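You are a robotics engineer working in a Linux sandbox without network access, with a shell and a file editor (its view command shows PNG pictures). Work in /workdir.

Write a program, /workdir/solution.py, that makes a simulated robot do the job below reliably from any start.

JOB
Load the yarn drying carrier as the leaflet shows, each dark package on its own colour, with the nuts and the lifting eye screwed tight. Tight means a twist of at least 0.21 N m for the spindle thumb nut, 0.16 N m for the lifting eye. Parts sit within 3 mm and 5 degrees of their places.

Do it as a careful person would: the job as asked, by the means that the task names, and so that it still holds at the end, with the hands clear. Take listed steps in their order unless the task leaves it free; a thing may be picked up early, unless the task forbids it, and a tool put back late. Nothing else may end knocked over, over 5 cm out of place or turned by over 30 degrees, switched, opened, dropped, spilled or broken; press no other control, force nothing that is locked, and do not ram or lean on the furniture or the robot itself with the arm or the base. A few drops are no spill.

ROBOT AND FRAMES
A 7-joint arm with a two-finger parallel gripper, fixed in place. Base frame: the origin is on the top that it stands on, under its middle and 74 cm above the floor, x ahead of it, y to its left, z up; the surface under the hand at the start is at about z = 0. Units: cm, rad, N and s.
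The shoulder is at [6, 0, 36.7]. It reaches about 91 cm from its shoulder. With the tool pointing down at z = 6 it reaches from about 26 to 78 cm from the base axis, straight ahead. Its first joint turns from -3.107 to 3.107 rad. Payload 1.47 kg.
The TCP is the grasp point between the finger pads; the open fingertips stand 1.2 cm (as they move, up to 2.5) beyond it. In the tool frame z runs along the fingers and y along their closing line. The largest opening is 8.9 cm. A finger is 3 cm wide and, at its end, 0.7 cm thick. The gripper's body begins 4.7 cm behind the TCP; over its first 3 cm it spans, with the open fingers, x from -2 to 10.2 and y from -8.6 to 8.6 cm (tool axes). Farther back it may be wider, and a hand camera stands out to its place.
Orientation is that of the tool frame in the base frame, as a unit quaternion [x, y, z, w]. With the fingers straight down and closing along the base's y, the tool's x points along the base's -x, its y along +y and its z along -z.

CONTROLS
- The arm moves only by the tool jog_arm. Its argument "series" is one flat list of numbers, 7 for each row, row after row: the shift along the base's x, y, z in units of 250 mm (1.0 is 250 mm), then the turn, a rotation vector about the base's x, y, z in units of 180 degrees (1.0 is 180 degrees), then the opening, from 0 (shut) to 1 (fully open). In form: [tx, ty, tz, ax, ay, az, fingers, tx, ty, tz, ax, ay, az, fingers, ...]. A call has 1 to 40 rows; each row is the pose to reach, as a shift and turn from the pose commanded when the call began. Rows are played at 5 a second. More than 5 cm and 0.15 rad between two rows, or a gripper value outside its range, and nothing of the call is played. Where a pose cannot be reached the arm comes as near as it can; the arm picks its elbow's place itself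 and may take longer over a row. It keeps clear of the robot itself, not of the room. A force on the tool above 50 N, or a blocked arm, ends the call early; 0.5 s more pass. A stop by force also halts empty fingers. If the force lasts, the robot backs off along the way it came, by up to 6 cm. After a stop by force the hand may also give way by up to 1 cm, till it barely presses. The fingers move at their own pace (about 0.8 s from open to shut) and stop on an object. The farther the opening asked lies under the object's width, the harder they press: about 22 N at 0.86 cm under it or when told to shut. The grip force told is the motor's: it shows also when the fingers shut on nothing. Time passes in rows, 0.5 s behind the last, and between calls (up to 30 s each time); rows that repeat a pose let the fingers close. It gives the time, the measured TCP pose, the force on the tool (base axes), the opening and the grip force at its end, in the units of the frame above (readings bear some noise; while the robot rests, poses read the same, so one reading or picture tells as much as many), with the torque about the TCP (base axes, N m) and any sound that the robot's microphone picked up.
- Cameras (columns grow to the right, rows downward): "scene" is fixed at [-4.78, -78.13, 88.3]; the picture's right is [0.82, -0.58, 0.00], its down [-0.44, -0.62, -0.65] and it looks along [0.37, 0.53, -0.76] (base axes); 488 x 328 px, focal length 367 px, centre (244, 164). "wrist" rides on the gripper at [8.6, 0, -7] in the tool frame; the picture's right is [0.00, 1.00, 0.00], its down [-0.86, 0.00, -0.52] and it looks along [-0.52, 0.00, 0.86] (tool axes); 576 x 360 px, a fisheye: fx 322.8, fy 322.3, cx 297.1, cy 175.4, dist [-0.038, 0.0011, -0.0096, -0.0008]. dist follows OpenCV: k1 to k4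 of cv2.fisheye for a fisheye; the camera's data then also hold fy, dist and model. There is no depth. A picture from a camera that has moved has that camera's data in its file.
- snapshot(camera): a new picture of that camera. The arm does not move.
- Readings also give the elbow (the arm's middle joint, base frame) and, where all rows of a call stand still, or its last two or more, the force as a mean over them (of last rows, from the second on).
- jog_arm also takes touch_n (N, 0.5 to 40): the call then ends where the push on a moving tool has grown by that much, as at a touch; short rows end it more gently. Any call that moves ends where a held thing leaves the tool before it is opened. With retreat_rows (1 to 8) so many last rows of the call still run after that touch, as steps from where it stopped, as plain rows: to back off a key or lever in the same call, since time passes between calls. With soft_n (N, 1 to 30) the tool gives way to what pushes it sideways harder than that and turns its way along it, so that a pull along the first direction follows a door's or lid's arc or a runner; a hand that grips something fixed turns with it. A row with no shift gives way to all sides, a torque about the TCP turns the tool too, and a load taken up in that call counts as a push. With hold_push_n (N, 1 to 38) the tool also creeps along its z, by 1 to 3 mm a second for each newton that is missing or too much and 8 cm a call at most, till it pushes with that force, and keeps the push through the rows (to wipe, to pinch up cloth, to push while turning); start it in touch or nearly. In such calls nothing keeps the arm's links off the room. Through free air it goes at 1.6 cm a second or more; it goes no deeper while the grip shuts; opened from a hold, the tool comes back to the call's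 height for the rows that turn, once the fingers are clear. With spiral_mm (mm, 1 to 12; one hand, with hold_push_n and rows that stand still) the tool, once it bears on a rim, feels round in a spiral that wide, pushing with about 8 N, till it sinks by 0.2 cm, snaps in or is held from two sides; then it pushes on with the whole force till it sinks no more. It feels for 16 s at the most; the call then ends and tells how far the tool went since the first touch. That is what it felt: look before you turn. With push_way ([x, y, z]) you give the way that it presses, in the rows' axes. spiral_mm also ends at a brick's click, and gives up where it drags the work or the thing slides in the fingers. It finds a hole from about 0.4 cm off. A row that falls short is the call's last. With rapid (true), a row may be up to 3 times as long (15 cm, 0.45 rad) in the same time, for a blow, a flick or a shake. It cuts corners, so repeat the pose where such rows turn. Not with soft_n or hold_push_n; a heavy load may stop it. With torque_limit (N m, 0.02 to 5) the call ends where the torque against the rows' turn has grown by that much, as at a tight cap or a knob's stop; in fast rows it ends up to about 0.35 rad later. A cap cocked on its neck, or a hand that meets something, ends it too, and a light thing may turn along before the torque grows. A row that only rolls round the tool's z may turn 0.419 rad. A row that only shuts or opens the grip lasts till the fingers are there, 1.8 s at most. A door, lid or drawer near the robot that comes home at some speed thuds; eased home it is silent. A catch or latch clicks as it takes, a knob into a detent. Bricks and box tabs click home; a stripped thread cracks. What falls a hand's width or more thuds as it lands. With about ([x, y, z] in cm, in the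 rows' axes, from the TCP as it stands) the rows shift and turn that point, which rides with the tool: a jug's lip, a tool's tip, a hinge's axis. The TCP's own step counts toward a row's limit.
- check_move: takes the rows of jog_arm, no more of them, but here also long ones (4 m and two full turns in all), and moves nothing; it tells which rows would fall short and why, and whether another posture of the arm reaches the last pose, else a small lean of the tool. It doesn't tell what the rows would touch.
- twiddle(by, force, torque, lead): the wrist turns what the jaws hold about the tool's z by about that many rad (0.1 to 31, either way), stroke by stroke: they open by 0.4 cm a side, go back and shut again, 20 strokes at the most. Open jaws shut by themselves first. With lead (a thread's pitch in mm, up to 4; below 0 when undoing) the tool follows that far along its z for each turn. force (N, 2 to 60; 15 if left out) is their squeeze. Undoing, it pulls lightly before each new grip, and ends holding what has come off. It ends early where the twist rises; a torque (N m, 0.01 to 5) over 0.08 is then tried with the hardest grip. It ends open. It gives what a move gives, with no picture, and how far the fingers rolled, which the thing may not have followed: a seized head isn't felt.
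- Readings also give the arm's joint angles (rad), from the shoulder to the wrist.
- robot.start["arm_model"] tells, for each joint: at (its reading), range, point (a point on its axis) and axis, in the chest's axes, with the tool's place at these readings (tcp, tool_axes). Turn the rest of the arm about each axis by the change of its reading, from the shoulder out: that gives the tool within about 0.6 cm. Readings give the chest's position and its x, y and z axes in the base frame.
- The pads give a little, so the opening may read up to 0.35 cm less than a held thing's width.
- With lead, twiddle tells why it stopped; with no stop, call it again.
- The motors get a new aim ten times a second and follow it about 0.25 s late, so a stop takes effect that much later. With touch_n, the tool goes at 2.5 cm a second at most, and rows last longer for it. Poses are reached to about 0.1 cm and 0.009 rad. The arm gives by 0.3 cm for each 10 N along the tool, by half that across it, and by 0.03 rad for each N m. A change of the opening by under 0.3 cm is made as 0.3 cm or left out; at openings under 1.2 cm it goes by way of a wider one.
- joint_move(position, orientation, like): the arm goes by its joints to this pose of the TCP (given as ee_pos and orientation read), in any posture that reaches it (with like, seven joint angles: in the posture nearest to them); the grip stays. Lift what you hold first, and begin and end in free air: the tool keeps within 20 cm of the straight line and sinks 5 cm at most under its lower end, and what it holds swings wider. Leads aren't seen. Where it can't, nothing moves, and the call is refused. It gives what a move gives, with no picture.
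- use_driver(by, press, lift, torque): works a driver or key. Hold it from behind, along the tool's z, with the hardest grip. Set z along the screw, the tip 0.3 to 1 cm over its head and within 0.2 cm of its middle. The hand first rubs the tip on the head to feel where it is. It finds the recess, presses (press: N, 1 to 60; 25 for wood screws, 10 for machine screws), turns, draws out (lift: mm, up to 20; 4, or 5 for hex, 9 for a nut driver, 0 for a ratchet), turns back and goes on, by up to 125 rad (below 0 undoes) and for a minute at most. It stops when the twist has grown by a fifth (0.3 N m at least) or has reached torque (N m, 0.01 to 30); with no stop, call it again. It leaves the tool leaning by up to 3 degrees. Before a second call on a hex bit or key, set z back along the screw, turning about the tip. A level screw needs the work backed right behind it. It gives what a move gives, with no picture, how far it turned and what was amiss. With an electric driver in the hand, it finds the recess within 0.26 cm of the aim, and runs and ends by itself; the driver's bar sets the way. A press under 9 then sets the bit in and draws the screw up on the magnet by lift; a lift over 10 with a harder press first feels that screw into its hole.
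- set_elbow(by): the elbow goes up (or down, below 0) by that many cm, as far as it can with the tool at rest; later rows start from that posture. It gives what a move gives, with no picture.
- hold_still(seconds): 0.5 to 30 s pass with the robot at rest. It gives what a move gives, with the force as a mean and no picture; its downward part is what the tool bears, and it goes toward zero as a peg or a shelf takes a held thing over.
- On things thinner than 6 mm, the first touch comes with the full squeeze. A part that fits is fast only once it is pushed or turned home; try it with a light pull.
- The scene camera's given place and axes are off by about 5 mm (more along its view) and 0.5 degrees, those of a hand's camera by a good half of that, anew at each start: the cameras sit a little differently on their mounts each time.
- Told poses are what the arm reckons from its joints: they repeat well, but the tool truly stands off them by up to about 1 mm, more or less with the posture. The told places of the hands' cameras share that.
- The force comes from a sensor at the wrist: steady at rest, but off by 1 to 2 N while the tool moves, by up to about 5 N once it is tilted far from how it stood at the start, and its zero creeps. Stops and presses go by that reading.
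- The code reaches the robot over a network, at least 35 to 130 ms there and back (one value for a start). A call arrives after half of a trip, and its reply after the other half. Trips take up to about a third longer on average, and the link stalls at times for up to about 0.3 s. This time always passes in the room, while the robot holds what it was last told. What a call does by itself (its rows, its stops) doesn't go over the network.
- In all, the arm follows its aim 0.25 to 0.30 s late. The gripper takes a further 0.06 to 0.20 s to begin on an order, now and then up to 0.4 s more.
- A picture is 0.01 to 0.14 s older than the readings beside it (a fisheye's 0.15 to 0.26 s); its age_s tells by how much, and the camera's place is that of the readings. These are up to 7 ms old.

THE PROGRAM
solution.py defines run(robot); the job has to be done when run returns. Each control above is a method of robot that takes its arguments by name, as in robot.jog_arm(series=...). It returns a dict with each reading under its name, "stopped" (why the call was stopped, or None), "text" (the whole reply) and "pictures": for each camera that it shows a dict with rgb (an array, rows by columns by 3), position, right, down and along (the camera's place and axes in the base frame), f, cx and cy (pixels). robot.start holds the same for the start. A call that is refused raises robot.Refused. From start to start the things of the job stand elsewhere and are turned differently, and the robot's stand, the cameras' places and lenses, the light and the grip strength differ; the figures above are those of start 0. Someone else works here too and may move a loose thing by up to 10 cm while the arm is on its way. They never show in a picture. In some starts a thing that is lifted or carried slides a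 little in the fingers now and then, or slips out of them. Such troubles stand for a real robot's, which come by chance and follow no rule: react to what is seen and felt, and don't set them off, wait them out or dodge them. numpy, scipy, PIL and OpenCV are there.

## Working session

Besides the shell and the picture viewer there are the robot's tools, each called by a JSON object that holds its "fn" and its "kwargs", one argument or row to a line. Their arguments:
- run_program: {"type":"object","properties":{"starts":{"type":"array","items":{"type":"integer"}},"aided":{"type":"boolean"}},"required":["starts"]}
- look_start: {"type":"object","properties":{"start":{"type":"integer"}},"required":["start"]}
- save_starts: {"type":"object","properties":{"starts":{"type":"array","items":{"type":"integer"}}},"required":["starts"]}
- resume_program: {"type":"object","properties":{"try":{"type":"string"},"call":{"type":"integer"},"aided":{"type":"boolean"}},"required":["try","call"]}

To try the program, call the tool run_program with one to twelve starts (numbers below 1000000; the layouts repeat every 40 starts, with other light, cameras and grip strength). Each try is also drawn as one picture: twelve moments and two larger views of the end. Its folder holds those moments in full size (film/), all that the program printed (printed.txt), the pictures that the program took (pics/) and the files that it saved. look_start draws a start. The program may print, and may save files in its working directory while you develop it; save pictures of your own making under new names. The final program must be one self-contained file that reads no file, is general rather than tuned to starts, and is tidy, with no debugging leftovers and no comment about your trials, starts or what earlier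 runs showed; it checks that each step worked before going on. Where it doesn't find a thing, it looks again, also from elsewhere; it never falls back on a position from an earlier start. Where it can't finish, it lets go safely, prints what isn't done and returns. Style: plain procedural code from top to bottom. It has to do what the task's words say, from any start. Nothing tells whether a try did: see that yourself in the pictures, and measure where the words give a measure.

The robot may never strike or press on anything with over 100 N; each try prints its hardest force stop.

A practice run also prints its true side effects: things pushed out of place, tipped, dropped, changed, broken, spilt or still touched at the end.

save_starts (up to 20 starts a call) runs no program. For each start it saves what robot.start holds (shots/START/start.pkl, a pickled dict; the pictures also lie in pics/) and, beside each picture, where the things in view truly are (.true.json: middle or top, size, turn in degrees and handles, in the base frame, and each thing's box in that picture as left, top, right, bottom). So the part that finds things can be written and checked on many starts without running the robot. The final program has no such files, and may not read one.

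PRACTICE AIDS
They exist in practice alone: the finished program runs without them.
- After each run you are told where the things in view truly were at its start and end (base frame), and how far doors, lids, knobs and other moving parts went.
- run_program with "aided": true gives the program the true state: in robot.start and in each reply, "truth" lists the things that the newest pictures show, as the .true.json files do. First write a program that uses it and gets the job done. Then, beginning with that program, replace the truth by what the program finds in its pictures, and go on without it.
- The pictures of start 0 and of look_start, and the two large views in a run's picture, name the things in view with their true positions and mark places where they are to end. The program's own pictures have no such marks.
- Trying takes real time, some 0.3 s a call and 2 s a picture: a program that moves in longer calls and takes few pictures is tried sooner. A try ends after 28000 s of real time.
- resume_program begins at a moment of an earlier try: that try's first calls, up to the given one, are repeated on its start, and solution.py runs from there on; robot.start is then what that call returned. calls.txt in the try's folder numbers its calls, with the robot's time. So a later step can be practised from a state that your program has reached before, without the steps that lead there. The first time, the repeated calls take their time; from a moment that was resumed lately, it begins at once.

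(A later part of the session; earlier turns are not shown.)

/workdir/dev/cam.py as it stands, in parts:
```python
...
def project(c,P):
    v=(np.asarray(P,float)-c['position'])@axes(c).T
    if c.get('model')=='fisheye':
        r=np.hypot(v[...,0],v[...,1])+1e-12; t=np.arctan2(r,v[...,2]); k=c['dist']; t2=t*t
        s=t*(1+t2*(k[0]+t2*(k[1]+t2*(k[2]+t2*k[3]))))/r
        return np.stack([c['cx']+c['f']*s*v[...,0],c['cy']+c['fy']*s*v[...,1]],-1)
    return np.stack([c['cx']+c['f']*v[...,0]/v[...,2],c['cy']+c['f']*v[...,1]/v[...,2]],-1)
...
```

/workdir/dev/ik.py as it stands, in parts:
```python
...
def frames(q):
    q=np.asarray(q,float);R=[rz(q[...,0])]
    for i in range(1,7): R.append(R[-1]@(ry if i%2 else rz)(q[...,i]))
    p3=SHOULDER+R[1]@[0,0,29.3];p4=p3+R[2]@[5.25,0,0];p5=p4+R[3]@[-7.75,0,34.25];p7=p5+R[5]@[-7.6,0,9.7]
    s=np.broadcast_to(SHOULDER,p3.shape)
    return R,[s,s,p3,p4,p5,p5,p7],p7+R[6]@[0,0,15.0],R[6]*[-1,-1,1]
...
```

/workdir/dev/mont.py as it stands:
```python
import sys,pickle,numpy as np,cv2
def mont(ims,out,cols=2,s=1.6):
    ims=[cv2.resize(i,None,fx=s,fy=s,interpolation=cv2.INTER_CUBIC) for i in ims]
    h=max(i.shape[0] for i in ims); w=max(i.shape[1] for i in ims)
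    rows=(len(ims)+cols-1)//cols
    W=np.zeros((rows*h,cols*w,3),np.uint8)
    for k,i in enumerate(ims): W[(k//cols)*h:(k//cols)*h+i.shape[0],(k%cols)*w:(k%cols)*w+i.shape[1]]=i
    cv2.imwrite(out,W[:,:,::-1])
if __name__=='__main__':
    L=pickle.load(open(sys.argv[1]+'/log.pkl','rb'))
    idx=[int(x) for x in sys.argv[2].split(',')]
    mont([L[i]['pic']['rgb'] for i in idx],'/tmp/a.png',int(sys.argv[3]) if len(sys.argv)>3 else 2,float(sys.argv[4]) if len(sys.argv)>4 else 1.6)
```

{"fn": "run_program", "kwargs": {
  "starts": [13,24,0],
  "aided": true
}}

```text
start 13: the program ran to its end; ended at 32 s after 22 calls; force stops 0; side effects: none; picture: runs/009_start13/film.png
truly, at the start (base frame, cm): drying carrier middle [27.3, 9.4, 9.2], turned -86.0 degrees; red yarn package middle [37.9, 27.9, 3.4], turned -92.0 degrees; pink yarn package middle [16.7, 41.5, 3.5], turned 93.0 degrees; package spacer middle [39.5, -9.8, 1.1], turned -90.0 degrees; top plate middle [30.0, -9.8, 1.1], turned -90.0 degrees; green yarn package middle [18.9, 28.7, 3.4], turned -92.0 degrees; yellow yarn package middle [26.6, 33.2, 3.4], turned -88.0 degrees; package spacer middle [39.5, -18.0, 1.1], turned -90.0 degrees; top plate middle [30.0, -18.0, 1.1], turned -90.0 degrees; blue yarn package middle [29.1, 44.3, 3.4], turned -92.0 degrees; white yarn package middle [38.6, 43.9, 3.4], turned -92.0 degrees; package spacer middle [33.6, -24.7, 1.1], turned 92.0 degrees; top plate middle [30.1, -37.6, 0.6], turned 66.0 degrees; spindle thumb nut middle [20.5, -9.8, 1.4], turned -90.0 degrees; spindle thumb nut middle [21.8, -16.8, 1.4], turned -85.0 degrees; spindle thumb nut middle [20.5, -28.8, 1.4], turned -20.0 degrees
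truly, at the end (base frame, cm): drying carrier middle [27.3, 9.4, 9.2], turned -86.0 degrees; red yarn package middle [37.9, 27.9, 3.4], turned -92.0 degrees; pink yarn package middle [16.7, 41.5, 3.5], turned 93.0 degrees; package spacer middle [39.5, -9.8, 1.1], turned -90.0 degrees; top plate middle [30.0, -9.8, 1.1], turned -90.0 degrees; green yarn package middle [18.9, 28.7, 3.4], turned -92.0 degrees; yellow yarn package middle [26.6, 33.2, 3.4], turned -88.0 degrees; package spacer middle [39.5, -18.0, 1.1], turned -90.0 degrees; top plate middle [30.0, -18.0, 1.1], turned -90.0 degrees; blue yarn package middle [29.1, 44.3, 3.4], turned -92.0 degrees; white yarn package middle [38.6, 43.9, 3.4], turned -92.0 degrees; package spacer middle [33.6, -24.7, 1.1], turned 92.0 degrees; top plate middle [30.1, -37.6, 0.6], turned 66.0 degrees; lifting eye middle [33.4, 36.1, 10.5], turned -92.0 degrees; package tray middle [28.7, 36.3, 1.8], turned -92.0 degrees; teal test t-shirt middle [45.0, 65.6, 2.8], its own corners (two of the hem, then the upper outer ends) [[51.3, 63.8, 0.2], [48.4, 72.5, 0.2], [45.4, 75.2, 0.1], [49.4, 57.4, 0.1]], the middle of its top edge [35.0, 67.7, 0.2], 20% lying open
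move t 1.2 [45.82, -6.27, 39.96] w 8.87 F [0.1, 0.3, -0.5] T [-0.05, 0.02, 0.0] q [-1.7, -0.87, 1.06, 2.04, 0.73, 1.61, 2.34] 
JM [36  0 40] [-0.   -0.62  0.    2.38  0.    1.38 -0.  ] -> [35.98, 0.02, 40.02] [0.0, -0.62, 0.003, 2.382, -0.002, 1.379, -0.002] None 4.6 4.04 []
[11.07767692 45.20521384 23.        ]
move t 8.2 [25.1, 44.94, 39.96] w 8.87 F [-0.1, 0.2, -0.2] T [-0.03, -0.01, 0.0] q [0.49, 0.04, 0.69, 1.8, -0.02, 1.31, 0.09] 
move t 10.3 [11.15, 45.2, 30.95] w 8.87 F [0.0, 0.0, 0.1] T [0.0, 0.0, 0.0] q [0.62, -0.04, 0.82, 2.13, 0.04, 1.04, 0.33] 
move t 12.4 [11.17, 45.17, 22.96] w 8.87 F [0.1, 0.1, -0.3] T [-0.01, 0.01, 0.0] q [0.65, 0.12, 0.81, 2.24, -0.11, 0.82, 1.02] {'mean force': '[0.16, 0.33, -0.32]'}
move t 17.7 [11.09, 45.14, 22.99] w 8.87 F [-0.2, 0.3, -0.2] T [-0.05, -0.03, 0.0] q [0.52, 0.14, 0.95, 2.24, -0.15, 0.83, -0.52] {'mean force': '[-0.21, 0.1, 0.0]'}
move t 20.5 [11.1, 45.15, 23.0] w 6.59 F [-0.2, 0.0, -0.1] T [0.01, -0.02, 0.0] q [0.52, 0.14, 0.95, 2.24, -0.15, 0.83, -0.52] {'mean force': '[-0.22, 0.16, -0.11]'}
move t 23.3 [11.1, 45.15, 22.99] w 4.01 F [-0.1, 0.2, -0.1] T [-0.03, -0.01, 0.0] q [0.52, 0.14, 0.95, 2.24, -0.15, 0.83, -0.52] {'mean force': '[-0.2, 0.18, -0.14]'}
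move t 26.1 [11.1, 45.14, 22.99] w 1.01 F [-0.1, 0.4, -0.2] T [-0.05, -0.01, 0.0] q [0.52, 0.14, 0.95, 2.24, -0.15, 0.83, -0.52] {'mean force': '[-0.2, 0.17, -0.09]'}
move t 30.7 [11.08, 45.17, 22.95] w 4.01 F [-0.3, 0.0, 0.2] T [-0.01, -0.04, 0.01] q [0.28, 0.23, 1.21, 2.23, -0.29, 0.85, -1.98] {'mean force': '[-0.21, 0.1, 0.05]'}

start 24: the program ran to its end; ended at 37 s after 38 calls; force stops 0; side effects: none; picture: runs/009_start24/film.png
truly, at the start (base frame, cm): drying carrier middle [24.3, 34.9, 9.2], turned -94.0 degrees; red yarn package middle [37.1, 62.9, 3.4], turned -131.0 degrees; pink yarn package middle [17.9, 70.9, 3.4], turned -85.0 degrees; package spacer middle [39.5, 15.2, 1.1], turned -90.0 degrees; top plate middle [30.0, 15.2, 1.1], turned -90.0 degrees; green yarn package middle [19.5, 54.9, 3.4], turned -85.0 degrees; yellow yarn package middle [31.8, 53.9, 3.5], turned -172.0 degrees; package spacer middle [39.5, 7.0, 1.1], turned -90.0 degrees; top plate middle [30.0, 7.0, 1.1], turned -90.0 degrees; blue yarn package middle [27.6, 63.9, 3.4], turned 98.0 degrees; white yarn package middle [36.9, 72.7, 3.4], turned -85.0 degrees; package spacer middle [33.1, 0.2, 1.1], turned 175.0 degrees; top plate middle [27.0, -10.8, 0.6], turned -66.0 degrees; spindle thumb nut middle [20.5, 15.2, 1.4], turned -90.0 degrees; spindle thumb nut middle [20.5, 7.0, 1.4], turned -90.0 degrees; spindle thumb nut middle [21.4, 0.8, 1.4], turned 120.0 degrees
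truly, at the end (base frame, cm): drying carrier middle [24.3, 34.9, 9.2], turned -94.0 degrees; red yarn package middle [37.1, 62.9, 3.4], turned -131.0 degrees; pink yarn package middle [17.9, 70.9, 3.4], turned -85.0 degrees; package spacer middle [39.5, 15.2, 1.1], turned -90.0 degrees; top plate middle [30.0, 15.2, 1.1], turned -90.0 degrees; green yarn package middle [19.5, 54.9, 3.4], turned -85.0 degrees; yellow yarn package middle [31.8, 53.9, 3.5], turned -172.0 degrees; package spacer middle [39.5, 7.0, 1.1], turned -90.0 degrees; top plate middle [30.0, 7.0, 1.1], turned -90.0 degrees; blue yarn package middle [27.6, 63.9, 3.4], turned 98.0 degrees; white yarn package middle [36.9, 72.7, 3.4], turned -85.0 degrees; package spacer middle [33.1, 0.2, 1.1], turned 175.0 degrees; top plate middle [27.0, -10.8, 0.6], turned -66.0 degrees; spindle thumb nut middle [20.5, 15.2, 1.4], turned -90.0 degrees; spindle thumb nut middle [20.5, 7.0, 1.4], turned -90.0 degrees; spindle thumb nut middle [21.4, 0.8, 1.4], turned 120.0 degrees
rm would meet the robot's body; short by 8.2 cm and 0.0 rad; another posture of the arm reaches the last pose)"} would fall short: row 3 (row 3: the arm would meet the robot's body; short by 8.2 cm and 0.0 rad; another posture of the arm reaches the last pose) 0.48
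CHECK [[22, -6, 26], [17, -6, 20], [17.0, -6.0, 2.5]] {'stopped': None, 'would fall short': 'row 3 (row 3: joint 5 at its end (1 is at the shoulder); short by 7.5 cm and 0.0 rad; no clear posture reaches the last pose from here; it does with the tool turned by [-0.052, 0.262, 0.0] rad about the base axes)'} would fall short: row 3 (row 3: joint 5 at its end (1 is at the shoulder); short by 7.5 cm and 0.0 rad; no clear posture reaches the last pose from here; it does with the tool turned by [-0.052, 0.262, 0.0] rad about the base axes) 0.55
move t 22.2 [21.92, -5.89, 27.95] w 3.96 F [0.5, 0.3, -0.2] T [-0.04, 0.07, -0.01] q [-0.99, -0.53, 0.43, 2.63, -2.89, -1.01, 1.79] 
move t 23.2 [19.99, -5.95, 20.02] w 3.96 F [-0.4, 0.0, 0.2] T [0.0, -0.06, 0.0] q [-1.01, -0.4, 0.45, 2.81, -2.88, -0.72, 1.74] 
roll 2.00 t 25.9 [20.01, -5.96, 19.99] w 3.96 F [-0.2, -0.1, -0.2] T [0.01, -0.03, 0.0] q [-1.43, -0.55, 0.73, 2.84, -2.64, -0.8, 3.06] {'out of reach, approached as far as the arm can': "row 5 (row 5: the arm would meet the robot's body; short by 0.0 cm and 0.332 rad)"}
roll -2.00 t 27.6 [19.98, -5.93, 19.95] w 3.96 F [-0.4, -0.4, 0.0] T [0.07, -0.05, 0.0] q [-0.96, -0.4, 0.41, 2.81, -2.9, -0.71, 1.44] 
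roll -1.00 t 28.8 [19.99, -5.92, 19.99] w 3.96 F [-0.1, 0.2, -0.1] T [-0.02, -0.01, 0.0] q [-0.67, -0.36, 0.2, 2.8, -3.03, -0.7, 0.63] 
roll 1.00 t 30.0 [19.99, -5.92, 19.96] w 3.96 F [-0.3, -0.2, 0.3] T [0.03, -0.05, 0.0] q [-0.96, -0.4, 0.41, 2.81, -2.9, -0.71, 1.45] 
move t 31.1 [19.95, -5.86, 11.98] w 3.96 F [-0.1, 0.4, 0.0] T [-0.04, -0.01, 0.0] q [-1.05, -0.06, 0.62, 2.84, -3.05, -0.35, 1.68] 
move t 32.0 [20.0, -5.96, 11.38] w 3.96 F [-0.2, 0.0, 0.2] T [0.0, -0.03, 0.0] q [-1.1, -0.03, 0.67, 2.84, -3.08, -0.32, 1.72] {'out of reach, approached as far as the arm can': 'row 1 (row 1: joint 5 at its end (1 is at the shoulder); short by 3.4 cm and 0.0 rad)'}
move t 34.3 [20.06, -5.94, 21.03] w 3.96 F [0.1, -0.2, -0.1] T [0.03, 0.01, -0.01] q [-1.03, -0.45, 0.46, 2.8, -2.86, -0.77, 1.39] 
TW {'by': 6} t 37.3 [20.06, -5.95, 21.01] w 0.0 F [-0.1, 0.0, 0.0] T [0.01, -0.02, 0.0] q [-1.03, -0.44, 0.46, 2.8, -2.87, -0.77, 1.39] {'mean force': '[-0.15, -0.06, 0.05]', 'fingers rolled': '0.0', 'strokes': '0'}

start 0: the program ran to its end; ended at 44 s after 28 calls; force stops 1, the hardest at 50 N; side effects: yc base is still touched; picture: runs/009_start0/film.png
truly, at the start (base frame, cm): drying carrier middle [26.8, -17.5, 9.2], turned -91.0 degrees; red yarn package middle [40.6, 11.7, 3.5], turned -114.0 degrees; pink yarn package middle [20.6, 22.6, 3.4], turned -96.0 degrees; package spacer middle [38.9, -62.6, 0.6], turned 130.0 degrees; top plate middle [30.0, -34.8, 1.1], turned -90.0 degrees; green yarn package middle [19.3, 10.8, 3.4], turned 83.0 degrees; yellow yarn package middle [27.9, 13.8, 3.4], turned 13.0 degrees; package spacer middle [39.5, -43.0, 1.1], turned -90.0 degrees; top plate middle [26.1, -41.8, 1.1], turned 0.0 degrees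; blue yarn package middle [30.0, 21.6, 3.4], turned -96.0 degrees; white yarn package middle [39.5, 20.7, 3.4], turned -96.0 degrees; package spacer middle [39.5, -51.2, 1.1], turned -90.0 degrees; top plate middle [33.0, -52.6, 1.1], turned -1.0 degrees; spindle thumb nut middle [22.2, -32.8, 1.4], turned 139.0 degrees; spindle thumb nut middle [20.5, -43.0, 1.4], turned -90.0 degrees; spindle thumb nut middle [22.2, -48.8, 1.4], turned -30.0 degrees
truly, at the end (base frame, cm): drying carrier middle [26.6, -17.7, 9.2], turned -93.0 degrees; red yarn package middle [40.6, 11.7, 3.5], turned -114.0 degrees; pink yarn package middle [20.6, 22.6, 3.4], turned -96.0 degrees; package spacer middle [38.9, -62.6, 0.6], turned 130.0 degrees; top plate middle [30.0, -34.8, 1.1], turned -90.0 degrees; green yarn package middle [19.3, 10.8, 3.4], turned 83.0 degrees; yellow yarn package middle [27.9, 13.8, 3.4], turned 13.0 degrees; package spacer middle [39.5, -43.0, 1.1], turned -90.0 degrees; top plate middle [26.1, -41.8, 1.1], turned 0.0 degrees; blue yarn package middle [30.0, 21.6, 3.4], turned -96.0 degrees; white yarn package middle [39.5, 20.7, 3.4], turned -96.0 degrees; package spacer middle [39.5, -51.2, 1.1], turned -90.0 degrees; top plate middle [33.0, -52.6, 1.1], turned -1.0 degrees; spindle thumb nut middle [22.2, -32.8, 1.4], turned 139.0 degrees; spindle thumb nut middle [20.5, -43.0, 1.4], turned -90.0 degrees; spindle thumb nut middle [22.2, -48.8, 1.4], turned -30.0 degrees
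, 1.08, -0.7] 
move t 22.0 [26.77, -17.49, 12.01] w 0.0 F [0.3, 0.0, 0.1] T [0.01, 0.04, -0.01] q [-0.76, -0.15, 0.07, 2.95, 0.05, 0.33, -0.74] 
move t 25.6 [26.77, -19.48, 12.08] w 0.0 F [0.3, 0.0, -0.1] T [-0.01, 0.05, -0.02] q [-0.79, -0.11, 0.04, 2.92, 0.01, 0.32, -0.75] {'stopped in row 15': "the force on the tool changed by as much as was asked; the commanded pose now lies on the row's line, as far along as the tool got"}
move t 26.7 [26.73, -19.53, 12.06] w 0.0 F [0.1, 0.1, -0.1] T [0.0, 0.03, 0.0] q [-0.79, -0.11, 0.04, 2.92, 0.0, 0.33, -0.75] {'stopped in row 2': "the force on the tool changed by as much as was asked; the commanded pose now lies on the row's line, as far along as the tool got"}
   TRUE [([26.8, -17.5, 9.2], -91.0, 0, [0.0, 18.3])]
s t 27.7 [26.75, -19.51, 12.06] w 0.0 F [-1.3, 2.1, 3.2] T [-0.21, -0.13, -0.01] q [-0.79, -0.11, 0.04, 2.91, 0.02, 0.33, -0.77] {'mean force': '[-1.02, 1.8, 2.59]'}
move t 28.7 [26.79, -17.52, 11.99] w 0.0 F [0.3, 0.1, 0.0] T [0.01, 0.04, -0.01] q [-0.76, -0.14, 0.06, 2.95, 0.04, 0.33, -0.73] 
move t 30.1 [26.79, -17.45, 29.9] w 0.0 F [0.1, 0.0, 0.5] T [0.0, 0.03, -0.01] q [-0.75, -0.7, 0.04, 2.72, 0.04, 1.12, -0.73] 
move t 32.0 [35.98, -23.02, 29.9] w 0.0 F [0.1, 0.0, 0.1] T [0.02, 0.02, -0.01] q [-0.73, -0.28, 0.07, 2.41, 0.03, 1.01, -0.67] 
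move t 33.4 [35.96, -22.95, 17.94] w 0.0 F [0.3, -0.2, 0.4] T [0.04, 0.02, -0.01] q [-0.72, -0.04, 0.06, 2.57, 0.01, 0.61, -0.66] 
move t 36.1 [32.22, -23.04, 17.97] w 0.0 F [2.9, -0.7, 0.2] T [-0.02, 0.01, 0.01] q [-0.74, -0.13, 0.02, 2.67, 0.01, 0.6, -0.73] {'mean force': '[2.34, -0.44, 0.02]'}
move t 37.5 [32.21, -23.04, 17.97] w 0.0 F [6.2, -0.4, -1.8] T [0.0, -0.08, 0.01] q [-0.74, -0.13, 0.02, 2.67, 0.02, 0.6, -0.73] {'mean force': '[6.2, -0.43, -1.76]'}
move t 38.9 [32.15, -23.03, 17.98] w 0.0 F [8.2, 0.2, -2.0] T [0.04, -0.11, 0.0] q [-0.74, -0.14, 0.02, 2.67, 0.02, 0.59, -0.74] {'mean force': '[8.19, 0.3, -2.04]'}
move t 40.3 [32.09, -23.02, 18.07] w 0.0 F [7.5, 1.6, 0.5] T [0.02, -0.09, -0.02] q [-0.74, -0.14, 0.02, 2.68, 0.01, 0.6, -0.73] {'mean force': '[7.68, 1.12, 0.02]'}
move t 41.6 [31.97, -23.07, 18.15] w 0.0 F [9.0, 1.3, 0.4] T [0.02, -0.13, 0.0] q [-0.74, -0.15, 0.02, 2.68, 0.01, 0.6, -0.74] {'mean force': '[8.99, 1.29, 0.5]'}
move t 43.0 [31.86, -23.11, 18.21] w 0.0 F [10.1, 0.9, 1.4] T [0.03, -0.11, 0.02] q [-0.75, -0.15, 0.02, 2.68, 0.01, 0.6, -0.74] {'mean force': '[10.05, 0.94, 1.46]'}
   TRUE [([26.6, -17.7, 9.2], -93.0, 0, [0.0, 18.3])]
```

```bash
cd /workdir; ls -d runs/* | tail -3; for d in $(ls -d runs/* | tail -2); do sed -E 's/\{.stopped.: None.*\} //' $d/printed.txt | cut -c1-260; done
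```

```text
runs/009_start0
runs/009_start13
runs/009_start24
move t 1.2 [45.82, -6.27, 39.96] w 8.87 F [0.1, 0.3, -0.5] T [-0.05, 0.02, 0.0] q [-1.7, -0.87, 1.06, 2.04, 0.73, 1.61, 2.34] 
JM [36  0 40] [-0.   -0.62  0.    2.38  0.    1.38 -0.  ] -> [35.98, 0.02, 40.02] [0.0, -0.62, 0.003, 2.382, -0.002, 1.379, -0.002] None 4.6 4.04 []
[11.07767692 45.20521384 23.        ]
move t 8.2 [25.1, 44.94, 39.96] w 8.87 F [-0.1, 0.2, -0.2] T [-0.03, -0.01, 0.0] q [0.49, 0.04, 0.69, 1.8, -0.02, 1.31, 0.09] 
move t 10.3 [11.15, 45.2, 30.95] w 8.87 F [0.0, 0.0, 0.1] T [0.0, 0.0, 0.0] q [0.62, -0.04, 0.82, 2.13, 0.04, 1.04, 0.33] 
move t 12.4 [11.17, 45.17, 22.96] w 8.87 F [0.1, 0.1, -0.3] T [-0.01, 0.01, 0.0] q [0.65, 0.12, 0.81, 2.24, -0.11, 0.82, 1.02] {'mean force': '[0.16, 0.33, -0.32]'}
move t 17.7 [11.09, 45.14, 22.99] w 8.87 F [-0.2, 0.3, -0.2] T [-0.05, -0.03, 0.0] q [0.52, 0.14, 0.95, 2.24, -0.15, 0.83, -0.52] {'mean force': '[-0.21, 0.1, 0.0]'}
move t 20.5 [11.1, 45.15, 23.0] w 6.59 F [-0.2, 0.0, -0.1] T [0.01, -0.02, 0.0] q [0.52, 0.14, 0.95, 2.24, -0.15, 0.83, -0.52] {'mean force': '[-0.22, 0.16, -0.11]'}
move t 23.3 [11.1, 45.15, 22.99] w 4.01 F [-0.1, 0.2, -0.1] T [-0.03, -0.01, 0.0] q [0.52, 0.14, 0.95, 2.24, -0.15, 0.83, -0.52] {'mean force': '[-0.2, 0.18, -0.14]'}
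move t 26.1 [11.1, 45.14, 22.99] w 1.01 F [-0.1, 0.4, -0.2] T [-0.05, -0.01, 0.0] q [0.52, 0.14, 0.95, 2.24, -0.15, 0.83, -0.52] {'mean force': '[-0.2, 0.17, -0.09]'}
move t 30.7 [11.08, 45.17, 22.95] w 4.01 F [-0.3, 0.0, 0.2] T [-0.01, -0.04, 0.01] q [0.28, 0.23, 1.21, 2.23, -0.29, 0.85, -1.98] {'mean force': '[-0.21, 0.1, 0.05]'}
move t 1.2 [18.47, 43.74, 40.03] w 8.88 F [-0.8, 0.1, 0.1] T [-0.02, -0.13, -0.01] q [1.16, -0.09, 0.13, 1.92, 0.01, 1.3, -1.86] 
JM [36  0 40] [-0.   -0.62  0.    2.38  0.    1.38 -0.  ] -> [35.97, -0.03, 39.95] [0.005, -0.623, -0.005, 2.386, -0.003, 1.374, 0.003] None 4.0 3.22 []
JM [34 -6 36] [ 1.09 -1.2  -0.81  2.45 -0.75  1.7   0.6 ] -> [34.03, -6.01, 35.98] [1.091, -1.201, -0.815, 2.452, -0.754, 1.698, 0.609] None 6.0 2.42 []
JM [34 -6 36] [ 2.09 -2.01 -0.46  2.31 -1.05  2.65  1.3 ] -> [34.02, -5.96, 36.01] [1.436, -1.546, -0.798, 2.403, -0.932, 2.035, 0.86] None 7.2 2.03 []
JM [34 -6 36] [-1.91 -0.72  1.11  2.15 -2.5  -1.41  1.3 ] -> [34.03, -6.0, 35.98] [-1.899, -0.714, 1.115, 2.145, -2.506, -1.4, 1.312] None 14.4 9.50 []
JM [34 -6 36] [-1.58 -0.37  1.08  2.1  -2.8  -1.24  1.3 ] -> [34.02, -6.05, 36.0] [-1.581, -0.363, 1.084, 2.098, -2.801, -1.241, 1.306] None 15.6 1.98 []
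move t 16.6 [29.94, -5.97, 30.0] w 8.88 F [-0.2, -0.1, 0.3] T [0.01, -0.03, 0.0] q [-1.46, -0.44, 0.93, 2.37, -2.74, -1.08, 1.17] 
CHECK [[22, -6, 26], [22, -6, 20], [22.0, -6.0, 2.5]] would fall short: row 3 (row 3: the arm would meet the robot's body; short by 10.1 cm and 0.0 rad; no clear posture reaches the last pose from here; it does with the tool turned by [0.087, 0.244, 0.0] rad a
CHECK [[22, -6, 26], [20, -6, 20], [20.0, -6.0, 2.5]] would fall short: row 3 (row 3: the arm would meet the robot's body; short by 15.2 cm and 0.0 rad; no clear posture reaches the last pose from here; it does with the tool turned by [0.192, 0.489, 0.0] rad a
CHECK [[22, -6, 26], [19, -6, 20], [19.0, -6.0, 2.5]] would fall short: row 2, 3 (row 2: the arm would meet the robot's body; short by 1.5 cm and 0.0 rad; no clear posture reaches the last pose from here; it does with the tool turned by [0.192, 0.489, 0.0] rad
CHECK [[22, -6, 26], [18, -6, 20], [18.0, -6.0, 2.5]] would fall short: row 2, 3 (row 2: the arm would meet the robot's body; short by 3.3 cm and 0.0 rad; no clear posture reaches the last pose from here) 0.49
CHECK [[22, -6, 26], [17, -6, 20], [17.0, -6.0, 2.5]] would fall short: row 2, 3 (row 2: the arm would meet the robot's body; short by 4.6 cm and 0.0 rad; no clear posture reaches the last pose from here) 0.56
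move t 18.5 [29.92, -5.96, 29.98] w 8.88 F [0.3, -0.4, 0.1] T [0.06, 0.04, 0.0] q [-1.63, -0.57, 1.01, 2.39, -2.62, -1.14, 1.6] 
CHECK [[22, -6, 26], [22, -6, 20], [22.0, -6.0, 2.5]] would fall short: row 3 (row 3: joint 5 at its end (1 is at the shoulder); short by 9.9 cm and 0.0 rad; another posture of the arm reaches the last pose) 0.42
CHECK [[22, -6, 26], [20, -6, 20], [20.0, -6.0, 2.5]] would fall short: row 3 (row 3: joint 5 at its end (1 is at the shoulder); short by 8.8 cm and 0.0 rad; another posture of the arm reaches the last pose) 0.47
CHECK [[22, -6, 26], [19, -6, 20], [19.0, -6.0, 2.5]] would fall short: row 3 (row 3: joint 5 at its end (1 is at the shoulder); short by 8.3 cm and 0.0 rad; no clear posture reaches the last pose from here; it does with the tool turned by [0.209, 0.14, 0.0] r
CHECK [[22, -6, 26], [18, -6, 20], [18.0, -6.0, 2.5]] would fall short: row 3 (row 3: the arm would meet the robot's body; short by 15.9 cm and 0.0 rad; no clear posture reaches the last pose from here; it does with the tool turned by [-0.14, 0.209, 0.0] rad a
CHECK [[22, -6, 26], [17, -6, 20], [17.0, -6.0, 2.5]] would fall short: row 2, 3 (row 2: the arm would meet the robot's body; short by 0.9 cm and 0.0 rad; no clear posture reaches the last pose from here; it does with the tool turned by [-0.297, 0.436, 0.0] ra
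move t 20.0 [29.94, -5.95, 29.98] w 8.88 F [0.2, 0.0, -0.2] T [0.0, 0.03, 0.0] q [-1.74, -0.68, 1.04, 2.4, -2.52, -1.2, 1.87] 
CHECK [[22, -6, 26], [22, -6, 20], [22.0, -6.0, 2.5]] would fall short: row 3 (row 3: joint 5 at its end (1 is at the shoulder); short by 9.9 cm and 0.0 rad; another posture of the arm reaches the last pose) 1.11
CHECK [[22, -6, 26], [20, -6, 20], [20.0, -6.0, 2.5]] would fall short: row 3 (row 3: the arm would meet the robot's body; short by 9.3 cm and 0.0 rad; another posture of the arm reaches the last pose) 0.49
CHECK [[22, -6, 26], [19, -6, 20], [19.0, -6.0, 2.5]] would fall short: row 3 (row 3: the arm can't take that pose from this posture; short by 8.6 cm and 0.0 rad; another posture of the arm reaches the last pose) 0.50
CHECK [[22, -6, 26], [18, -6, 20], [18.0, -6.0, 2.5]] would fall short: row 3 (row 3: the arm would meet the robot's body; short by 8.2 cm and 0.0 rad; another posture of the arm reaches the last pose) 0.48
CHECK [[22, -6, 26], [17, -6, 20], [17.0, -6.0, 2.5]] would fall short: row 3 (row 3: joint 5 at its end (1 is at the shoulder); short by 7.5 cm and 0.0 rad; no clear posture reaches the last pose from here; it does with the tool turned by [-0.052, 0.262, 0.0]
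move t 22.2 [21.92, -5.89, 27.95] w 3.96 F [0.5, 0.3, -0.2] T [-0.04, 0.07, -0.01] q [-0.99, -0.53, 0.43, 2.63, -2.89, -1.01, 1.79] 
move t 23.2 [19.99, -5.95, 20.02] w 3.96 F [-0.4, 0.0, 0.2] T [0.0, -0.06, 0.0] q [-1.01, -0.4, 0.45, 2.81, -2.88, -0.72, 1.74] 
roll 2.00 t 25.9 [20.01, -5.96, 19.99] w 3.96 F [-0.2, -0.1, -0.2] T [0.01, -0.03, 0.0] q [-1.43, -0.55, 0.73, 2.84, -2.64, -0.8, 3.06] {'out of reach, approached as far as the arm can': "row 5 (row 5: the arm would meet the robot's body; short by 0.0 cm and 0
roll -2.00 t 27.6 [19.98, -5.93, 19.95] w 3.96 F [-0.4, -0.4, 0.0] T [0.07, -0.05, 0.0] q [-0.96, -0.4, 0.41, 2.81, -2.9, -0.71, 1.44] 
roll -1.00 t 28.8 [19.99, -5.92, 19.99] w 3.96 F [-0.1, 0.2, -0.1] T [-0.02, -0.01, 0.0] q [-0.67, -0.36, 0.2, 2.8, -3.03, -0.7, 0.63] 
roll 1.00 t 30.0 [19.99, -5.92, 19.96] w 3.96 F [-0.3, -0.2, 0.3] T [0.03, -0.05, 0.0] q [-0.96, -0.4, 0.41, 2.81, -2.9, -0.71, 1.45] 
move t 31.1 [19.95, -5.86, 11.98] w 3.96 F [-0.1, 0.4, 0.0] T [-0.04, -0.01, 0.0] q [-1.05, -0.06, 0.62, 2.84, -3.05, -0.35, 1.68] 
move t 32.0 [20.0, -5.96, 11.38] w 3.96 F [-0.2, 0.0, 0.2] T [0.0, -0.03, 0.0] q [-1.1, -0.03, 0.67, 2.84, -3.08, -0.32, 1.72] {'out of reach, approached as far as the arm can': 'row 1 (row 1: joint 5 at its end (1 is at the shoulder); short by 3.4 cm and 0.0 
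move t 34.3 [20.06, -5.94, 21.03] w 3.96 F [0.1, -0.2, -0.1] T [0.03, 0.01, -0.01] q [-1.03, -0.45, 0.46, 2.8, -2.86, -0.77, 1.39] 
TW {'by': 6} t 37.3 [20.06, -5.95, 21.01] w 0.0 F [-0.1, 0.0, 0.0] T [0.01, -0.02, 0.0] q [-1.03, -0.44, 0.46, 2.8, -2.87, -0.77, 1.39] {'mean force': '[-0.15, -0.06, 0.05]', 'fingers rolled': '0.0', 'strokes': '0'}
```

```bash
cd /workdir; head -11 runs/009_start0/printed.txt | cut -c1-250; cat > /tmp/t.py <<'E'
import sys; sys.path.insert(0,'/workdir/dev')
from cam import *
from mont import mont
from scipy.spatial.transform import Rotation as Rot
L=pickle.load(open('/workdir/runs/009_start13/log.pkl','rb'))
ims=[]
for k,l in enumerate(L):
    R=Rot.from_quat(l['q']).as_matrix(); c=l['pic']
    side=k in(0,5)
    u=np.arange(-13,13,.04); v=np.arange(-26,4,.04); U,V=np.meshgrid(u,v)
    P=np.stack([U,0*U,V],-1) if side else np.stack([0*U,U,V],-1)
    uv=project(c,P@R.T+l['p']).astype(np.float32)
    im=cv2.remap(c['rgb'],uv[...,0],uv[...,1],cv2.INTER_CUBIC)
    for g in range(-12,13,2):
        x=int((g+13)/.04); cv2.line(im,(x,0),(x,750),(255,0,0) if g else (0,255,0),1); cv2.putText(im,str(g),(x+2,745),0,.45,(255,255,0))
    for g in range(-24,4,2):
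        y=int((g+26)/.04); cv2.line(im,(0,y),(650,y),(255,0,0) if g else (0,255,0),1); cv2.putText(im,str(g),(2,y-2),0,.45,(255,255,0))
    ims.append(im); print(R.T@(c['position']-l['p']))
mont(ims,'/tmp/a.png',3,1)
E
python3 /tmp/t.py
```

```text
move t 0.8 [46.69, -2.45, 40.05] w 8.88 F [0.1, -0.1, 0.1] T [0.03, 0.01, 0.0] q [1.37, -0.71, -1.07, 2.04, -0.61, 1.51, -2.66] 
JM [36  0 40] [-0.   -0.62  0.    2.38  0.    1.38 -0.  ] -> [36.04, -0.05, 39.94] [-0.002, -0.616, -0.003, 2.381, 0.003, 1.379, -0.005] None 4.5 4.29 []
JM [ 30 -12  30] None -> [29.93, -11.99, 30.01] [-0.162, -0.733, -0.276, 2.717, -0.194, 1.147, -0.291] None 5.7 1.46 []
JM [ 27 -17  12] None -> [29.64, -15.62, 17.05] [0.038, -0.384, -0.719, 2.848, -0.361, 0.658, -0.346] the force on the tool passed its limit at 50 N (the readings are from after the stop); the commanded pose is now the measured one 7.2 2.89 ['stops s
JM [ 30 -12  30] None -> [29.96, -11.99, 30.02] [-0.143, -0.742, -0.286, 2.721, -0.213, 1.147, -0.271] None 8.5 2.04 ['stops so far']
JM [ 56 -12  10] None -> [56.03, -11.97, 9.99] [-0.253, 0.517, 0.019, 2.066, -0.019, 0.555, -0.218] None 10.7 3.50 ['stops so far']
JM [ 30 -12  30] None -> [29.95, -12.03, 30.04] [-0.431, -0.71, -0.031, 2.723, -0.021, 1.126, -0.449] None 12.8 3.12 ['stops so far']
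JM [36  3 12] [ 0.1  -0.06 -0.    2.85 -0.    0.35 -0.4 ] -> [36.06, 3.0, 11.99] [0.072, -0.054, 0.03, 2.848, 0.012, 0.347, -0.408] None 14.5 2.51 ['stops so far']
JM [ 30 -42  12] [-1.05  0.4   0.    2.19 -0.    0.56 -0.25] -> [30.06, -42.05, 12.03] [-1.031, 0.398, -0.019, 2.187, 0.017, 0.56, -0.267] None 16.5 2.51 ['stops so far']
move t 17.9 [29.89, -41.87, 29.97] w 8.88 F [0.1, 0.1, 0.1] T [0.0, 0.03, -0.02] q [-1.0, 0.07, -0.05, 2.04, 0.0, 1.03, -0.26] 
move t 20.4 [30.01, -17.52, 30.05] w 0.0 F [0.2, 0.0, 0.2] T [0.0, 0.03, -0.01] q [-0.75, -0.59, 0.11, 2.65, 0.07, 1.08, -0.7] 
[ -0.26570484 -48.09961498 -13.09193031]
[ 48.05849044  -0.21632624 -13.19      ]
[ 48.06717305  -0.21136517 -13.2       ]
[ 48.06717305  -0.21136517 -13.2       ]
[ 48.03091323  -0.22099378 -13.3311791 ]
[  0.29509907  47.9793328  -13.41527266]
```

View /tmp/a.png

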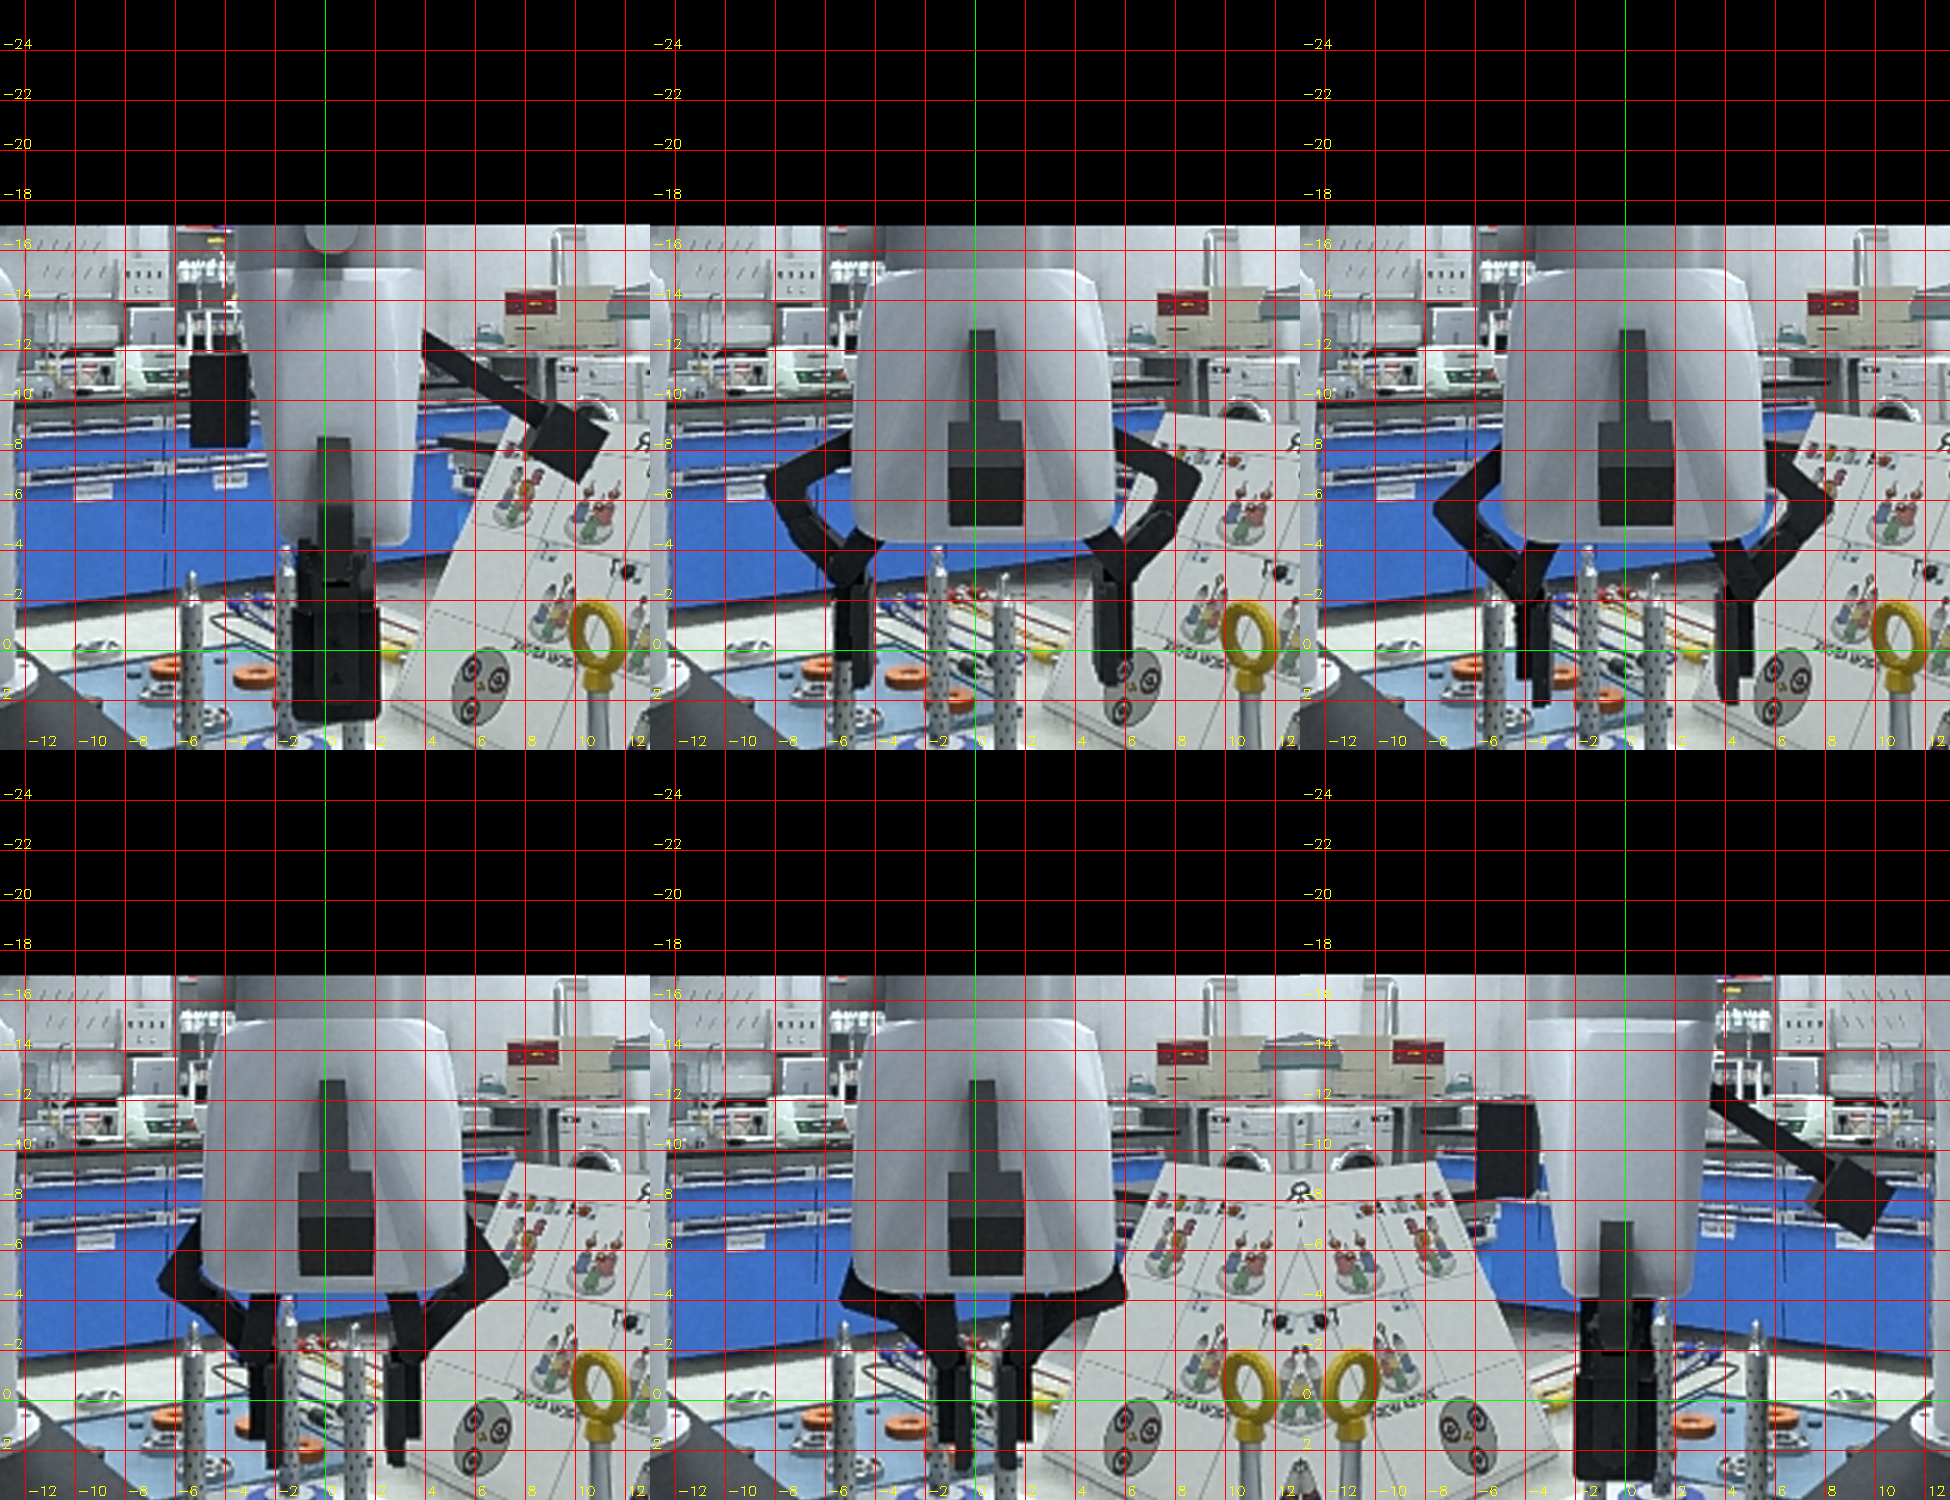

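```bash
cd /workdir; cat > /tmp/t.py <<'E'
import numpy as np,pickle,sys,re
from scipy.spatial.transform import Rotation as Rot
exec(open('/workdir/dev/ik.py').read())
np.set_printoptions(precision=2,suppress=True,linewidth=170)
def jac(q):
    R,P,p,T=frames(q); A=np.array([R[i][:,1 if i%2 else 2] for i in range(7)])
    return np.r_[np.cross(A,p-np.array(P)).T/100,A.T],p,T
def sim(q,p1,R1,W,n=40):
    q=np.array(q,float); _,p0,R0=jac(q); rv=Rot.from_matrix(R1@R0.T).as_rotvec()
    for k in range(1,n+1):
        p=p0+(p1-p0)*k/n; R=Rot.from_rotvec(rv*k/n).as_matrix()@R0
        for _ in range(2):
            J,pc,Rc=jac(q); e=np.r_[(p-pc)/100,Rot.from_matrix(R@Rc.T).as_rotvec()]
            q=q+W*(np.linalg.pinv(J*W)@e)
    return q
data=[]
for d in ('006_start33','009_start24','009_start0','009_start13'):
    Q=pickle.load(open(f'/workdir/runs/{d}/ql.pkl','rb'))
    for a,b in zip(Q,Q[1:]):
        if np.linalg.norm(frames(a[4])[2]-b[0])<.3 and np.linalg.norm(frames(b[4])[2]-b[2])<.3 and np.abs(np.array(a[4])-b[4]).max()>.3 and (Rot.from_matrix(frames(a[4])[3])*Rot.from_quat(b[1]).inv()).magnitude()<.05:
            data.append((a[4],b[2],Rot.from_quat(b[3]).as_matrix(),np.array(b[4])))
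for a,p,R,b in data[:6]+data[-14:]:
    print(np.array(a),b,sim(a,p,R,np.ones(7))-b)
E
python3 /tmp/t.py
```

```text
[ 0.21 -0.88  0.39  2.8   0.2   0.92  0.42] [ 0.38  0.48  0.93  1.69 -0.41  1.18  1.42] [-0.  0.  0. -0. -0. -0. -0.]
[ 0.38  0.48  0.93  1.69 -0.41  1.18  1.42] [ 0.52  0.77  0.71  1.83 -0.68  0.81  1.58] [-0. -0.  0.  0. -0. -0. -0.]
[ 0.52  0.79  0.7   1.83 -0.7   0.79  1.6 ] [ 0.38  0.48  0.93  1.7  -0.41  1.18  1.42] [-0.01  0.01  0.01 -0.   -0.01  0.01 -0.  ]
[ 0.38  0.48  0.93  1.7  -0.41  1.18  1.42] [-0.22 -0.33  0.67  2.38  0.24  1.03  0.3 ] [ 0.01  0.01 -0.01 -0.   -0.01 -0.    0.  ]
[-0.23  0.14  0.7   2.56 -0.2   0.48  0.64] [-0.21 -0.33  0.66  2.38  0.23  1.03  0.31] [ 0.  0. -0. -0. -0.  0.  0.]
[-0.21 -0.33  0.66  2.38  0.23  1.03  0.31] [-0.41 -0.43  0.24  2.53  0.12  1.04 -0.25] [ 0.01 -0.   -0.   -0.   -0.    0.    0.01]
[-0.37 -0.37  0.8   2.38  0.3   1.05  0.25] [-0.42 -0.16  0.93  2.51  0.18  0.73  0.36] [-0.01 -0.    0.01 -0.    0.01  0.   -0.01]
[-0.46 -0.04  0.96  2.54  0.04  0.62  0.47] [-0.35 -0.37  0.79  2.38  0.29  1.04  0.26] [-0.01  0.    0.01 -0.    0.    0.   -0.  ]
[-1.46 -0.44  0.93  2.37 -2.75 -1.07  1.17] [-1.63 -0.57  1.01  2.39 -2.62 -1.14  1.59] [-0.01  0.    0.01 -0.01 -0.   -0.    0.01]
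[-1.74 -0.68  1.04  2.4  -2.52 -1.2   1.87] [-0.99 -0.53  0.43  2.63 -2.89 -1.01  1.79] [-0.47 -0.17  0.26  0.02  0.22 -0.1  -0.37]
[-1.01 -0.41  0.45  2.81 -2.88 -0.72  1.74] [-1.05 -0.06  0.62  2.84 -3.05 -0.35  1.68] [-0.06 -0.01  0.03  0.    0.02  0.    0.29]
[-1.    0.07 -0.05  2.04  0.01  1.03 -0.26] [-0.75 -0.59  0.11  2.65  0.07  1.08 -0.69] [ 0.01  0.01 -0.01 -0.   -0.01  0.    0.01]
[-0.75 -0.59  0.11  2.65  0.07  1.08 -0.69] [-0.76 -0.15  0.07  2.95  0.05  0.33 -0.73] [-0.03  0.    0.04 -0.   -0.    0.01  0.  ]
[-0.76 -0.14  0.06  2.95  0.04  0.33 -0.73] [-0.75 -0.69  0.04  2.72  0.04  1.11 -0.73] [-0.   -0.01  0.    0.   -0.   -0.    0.  ]
[-0.75 -0.69  0.04  2.72  0.04  1.11 -0.73] [-0.73 -0.28  0.07  2.41  0.03  1.01 -0.67] [-0.02 -0.01  0.02  0.   -0.   -0.01  0.  ]
[-0.73 -0.28  0.07  2.41  0.03  1.01 -0.67] [-0.72 -0.04  0.07  2.57  0.01  0.61 -0.66] [-0.02 -0.    0.02  0.   -0.01 -0.01  0.01]
[ 0.49  0.04  0.69  1.8  -0.02  1.31  0.09] [ 0.62 -0.04  0.82  2.13  0.04  1.04  0.33] [-0.  0.  0. -0. -0.  0. -0.]
[ 0.62 -0.04  0.82  2.13  0.04  1.04  0.33] [ 0.65  0.12  0.81  2.24 -0.11  0.82  1.02] [ 0.  0. -0. -0. -0.  0.  0.]
[ 0.65  0.12  0.81  2.24 -0.11  0.82  1.02] [ 0.52  0.14  0.95  2.24 -0.15  0.83 -0.52] [-0.01  0.    0.02 -0.   -0.    0.   -0.  ]
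[ 0.52  0.14  0.95  2.24 -0.15  0.83 -0.52] [ 0.28  0.23  1.21  2.23 -0.29  0.85 -1.98] [ 0.04 -0.03 -0.04  0.    0.04 -0.01 -0.03]
```

```bash
cd /workdir; cat > dev/ov.py <<'E'
import sys; sys.path.insert(0,'/workdir/dev')
from cam import *
from mont import mont
exec(open('/workdir/dev/ik.py').read())
LINKS=[(0,(0,0,-10),(0,0,0),5.0),(0,(0,-1,0),(0,4,0),5.0),
 (1,(0,4,0),(0,9.5,0),5.0),(1,(0,9.5,0),(0,8,9),4.5),(1,(0,8,9),(0,0,16),4.5),(1,(0,0,16),(0,0,20),4.5),
 (2,(0,0,-9),(5.25,0,0),4.5),(2,(5.25,0,0),(5.25,-4,0),4.5),
 (3,(0,-4,0),(0,-8,0),4.5),(3,(0,-8,0),(-7.75,-5,7),4.0),(3,(-7.75,-5,7),(-7.75,0,12),4.0),(3,(-7.75,0,12),(-7.75,0,20),4.0),
 (4,(0,0,-14),(0,6,-6),3.6),(4,(0,6,-6),(0,6,0),3.6),
 (5,(0,-1,0),(0,3,0),4.0),(5,(0,0,0),(-7.6,0,0),4.0),(5,(-7.6,0,0),(-7.6,0,7),4.0)]
if __name__=='__main__':
  ims=[]
  for i in (0,21,24,18,31,12):
    s=pickle.load(open(f'/workdir/shots/{i}/start.pkl','rb')); c=s['pictures']['scene']; K=2
    im=cv2.resize(c['rgb'],None,fx=K,fy=K,interpolation=cv2.INTER_CUBIC); R,P,_,_=frames(s['joint angles'])
    cols=[(255,0,0),(0,200,0),(0,0,255),(255,0,255),(0,200,200),(255,128,0)]
    pj=lambda p:tuple(int(x) for x in (project(c,p)+.5)*K)
    for l,a,b,r in LINKS:
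        for t in (0,.5,1):
            p=P[l]+R[l]@(np.array(a)*(1-t)+np.array(b)*t); d=(p-c['position'])@c['along']
            cv2.circle(im,pj(p),int(r*c['f']/d*K),cols[l],1)
    for z in (6.3,9.7):
        q=[(13.5,-13.5,z),(13.5,22,z),(-13.5,22,z),(-13.5,-13.5,z)]
        for a,b in zip(q,q[1:]+q[:1]): cv2.line(im,pj(a),pj(b),(255,255,0),1)
    cv2.line(im,pj((-10.5,15.5,10)),pj((-10.5,15.5,70)),(255,255,0),1)
    ims.append(im)
  mont(ims,'/tmp/a.png',2,1)
E
python3 dev/ov.py
```

```text
(no output)
```

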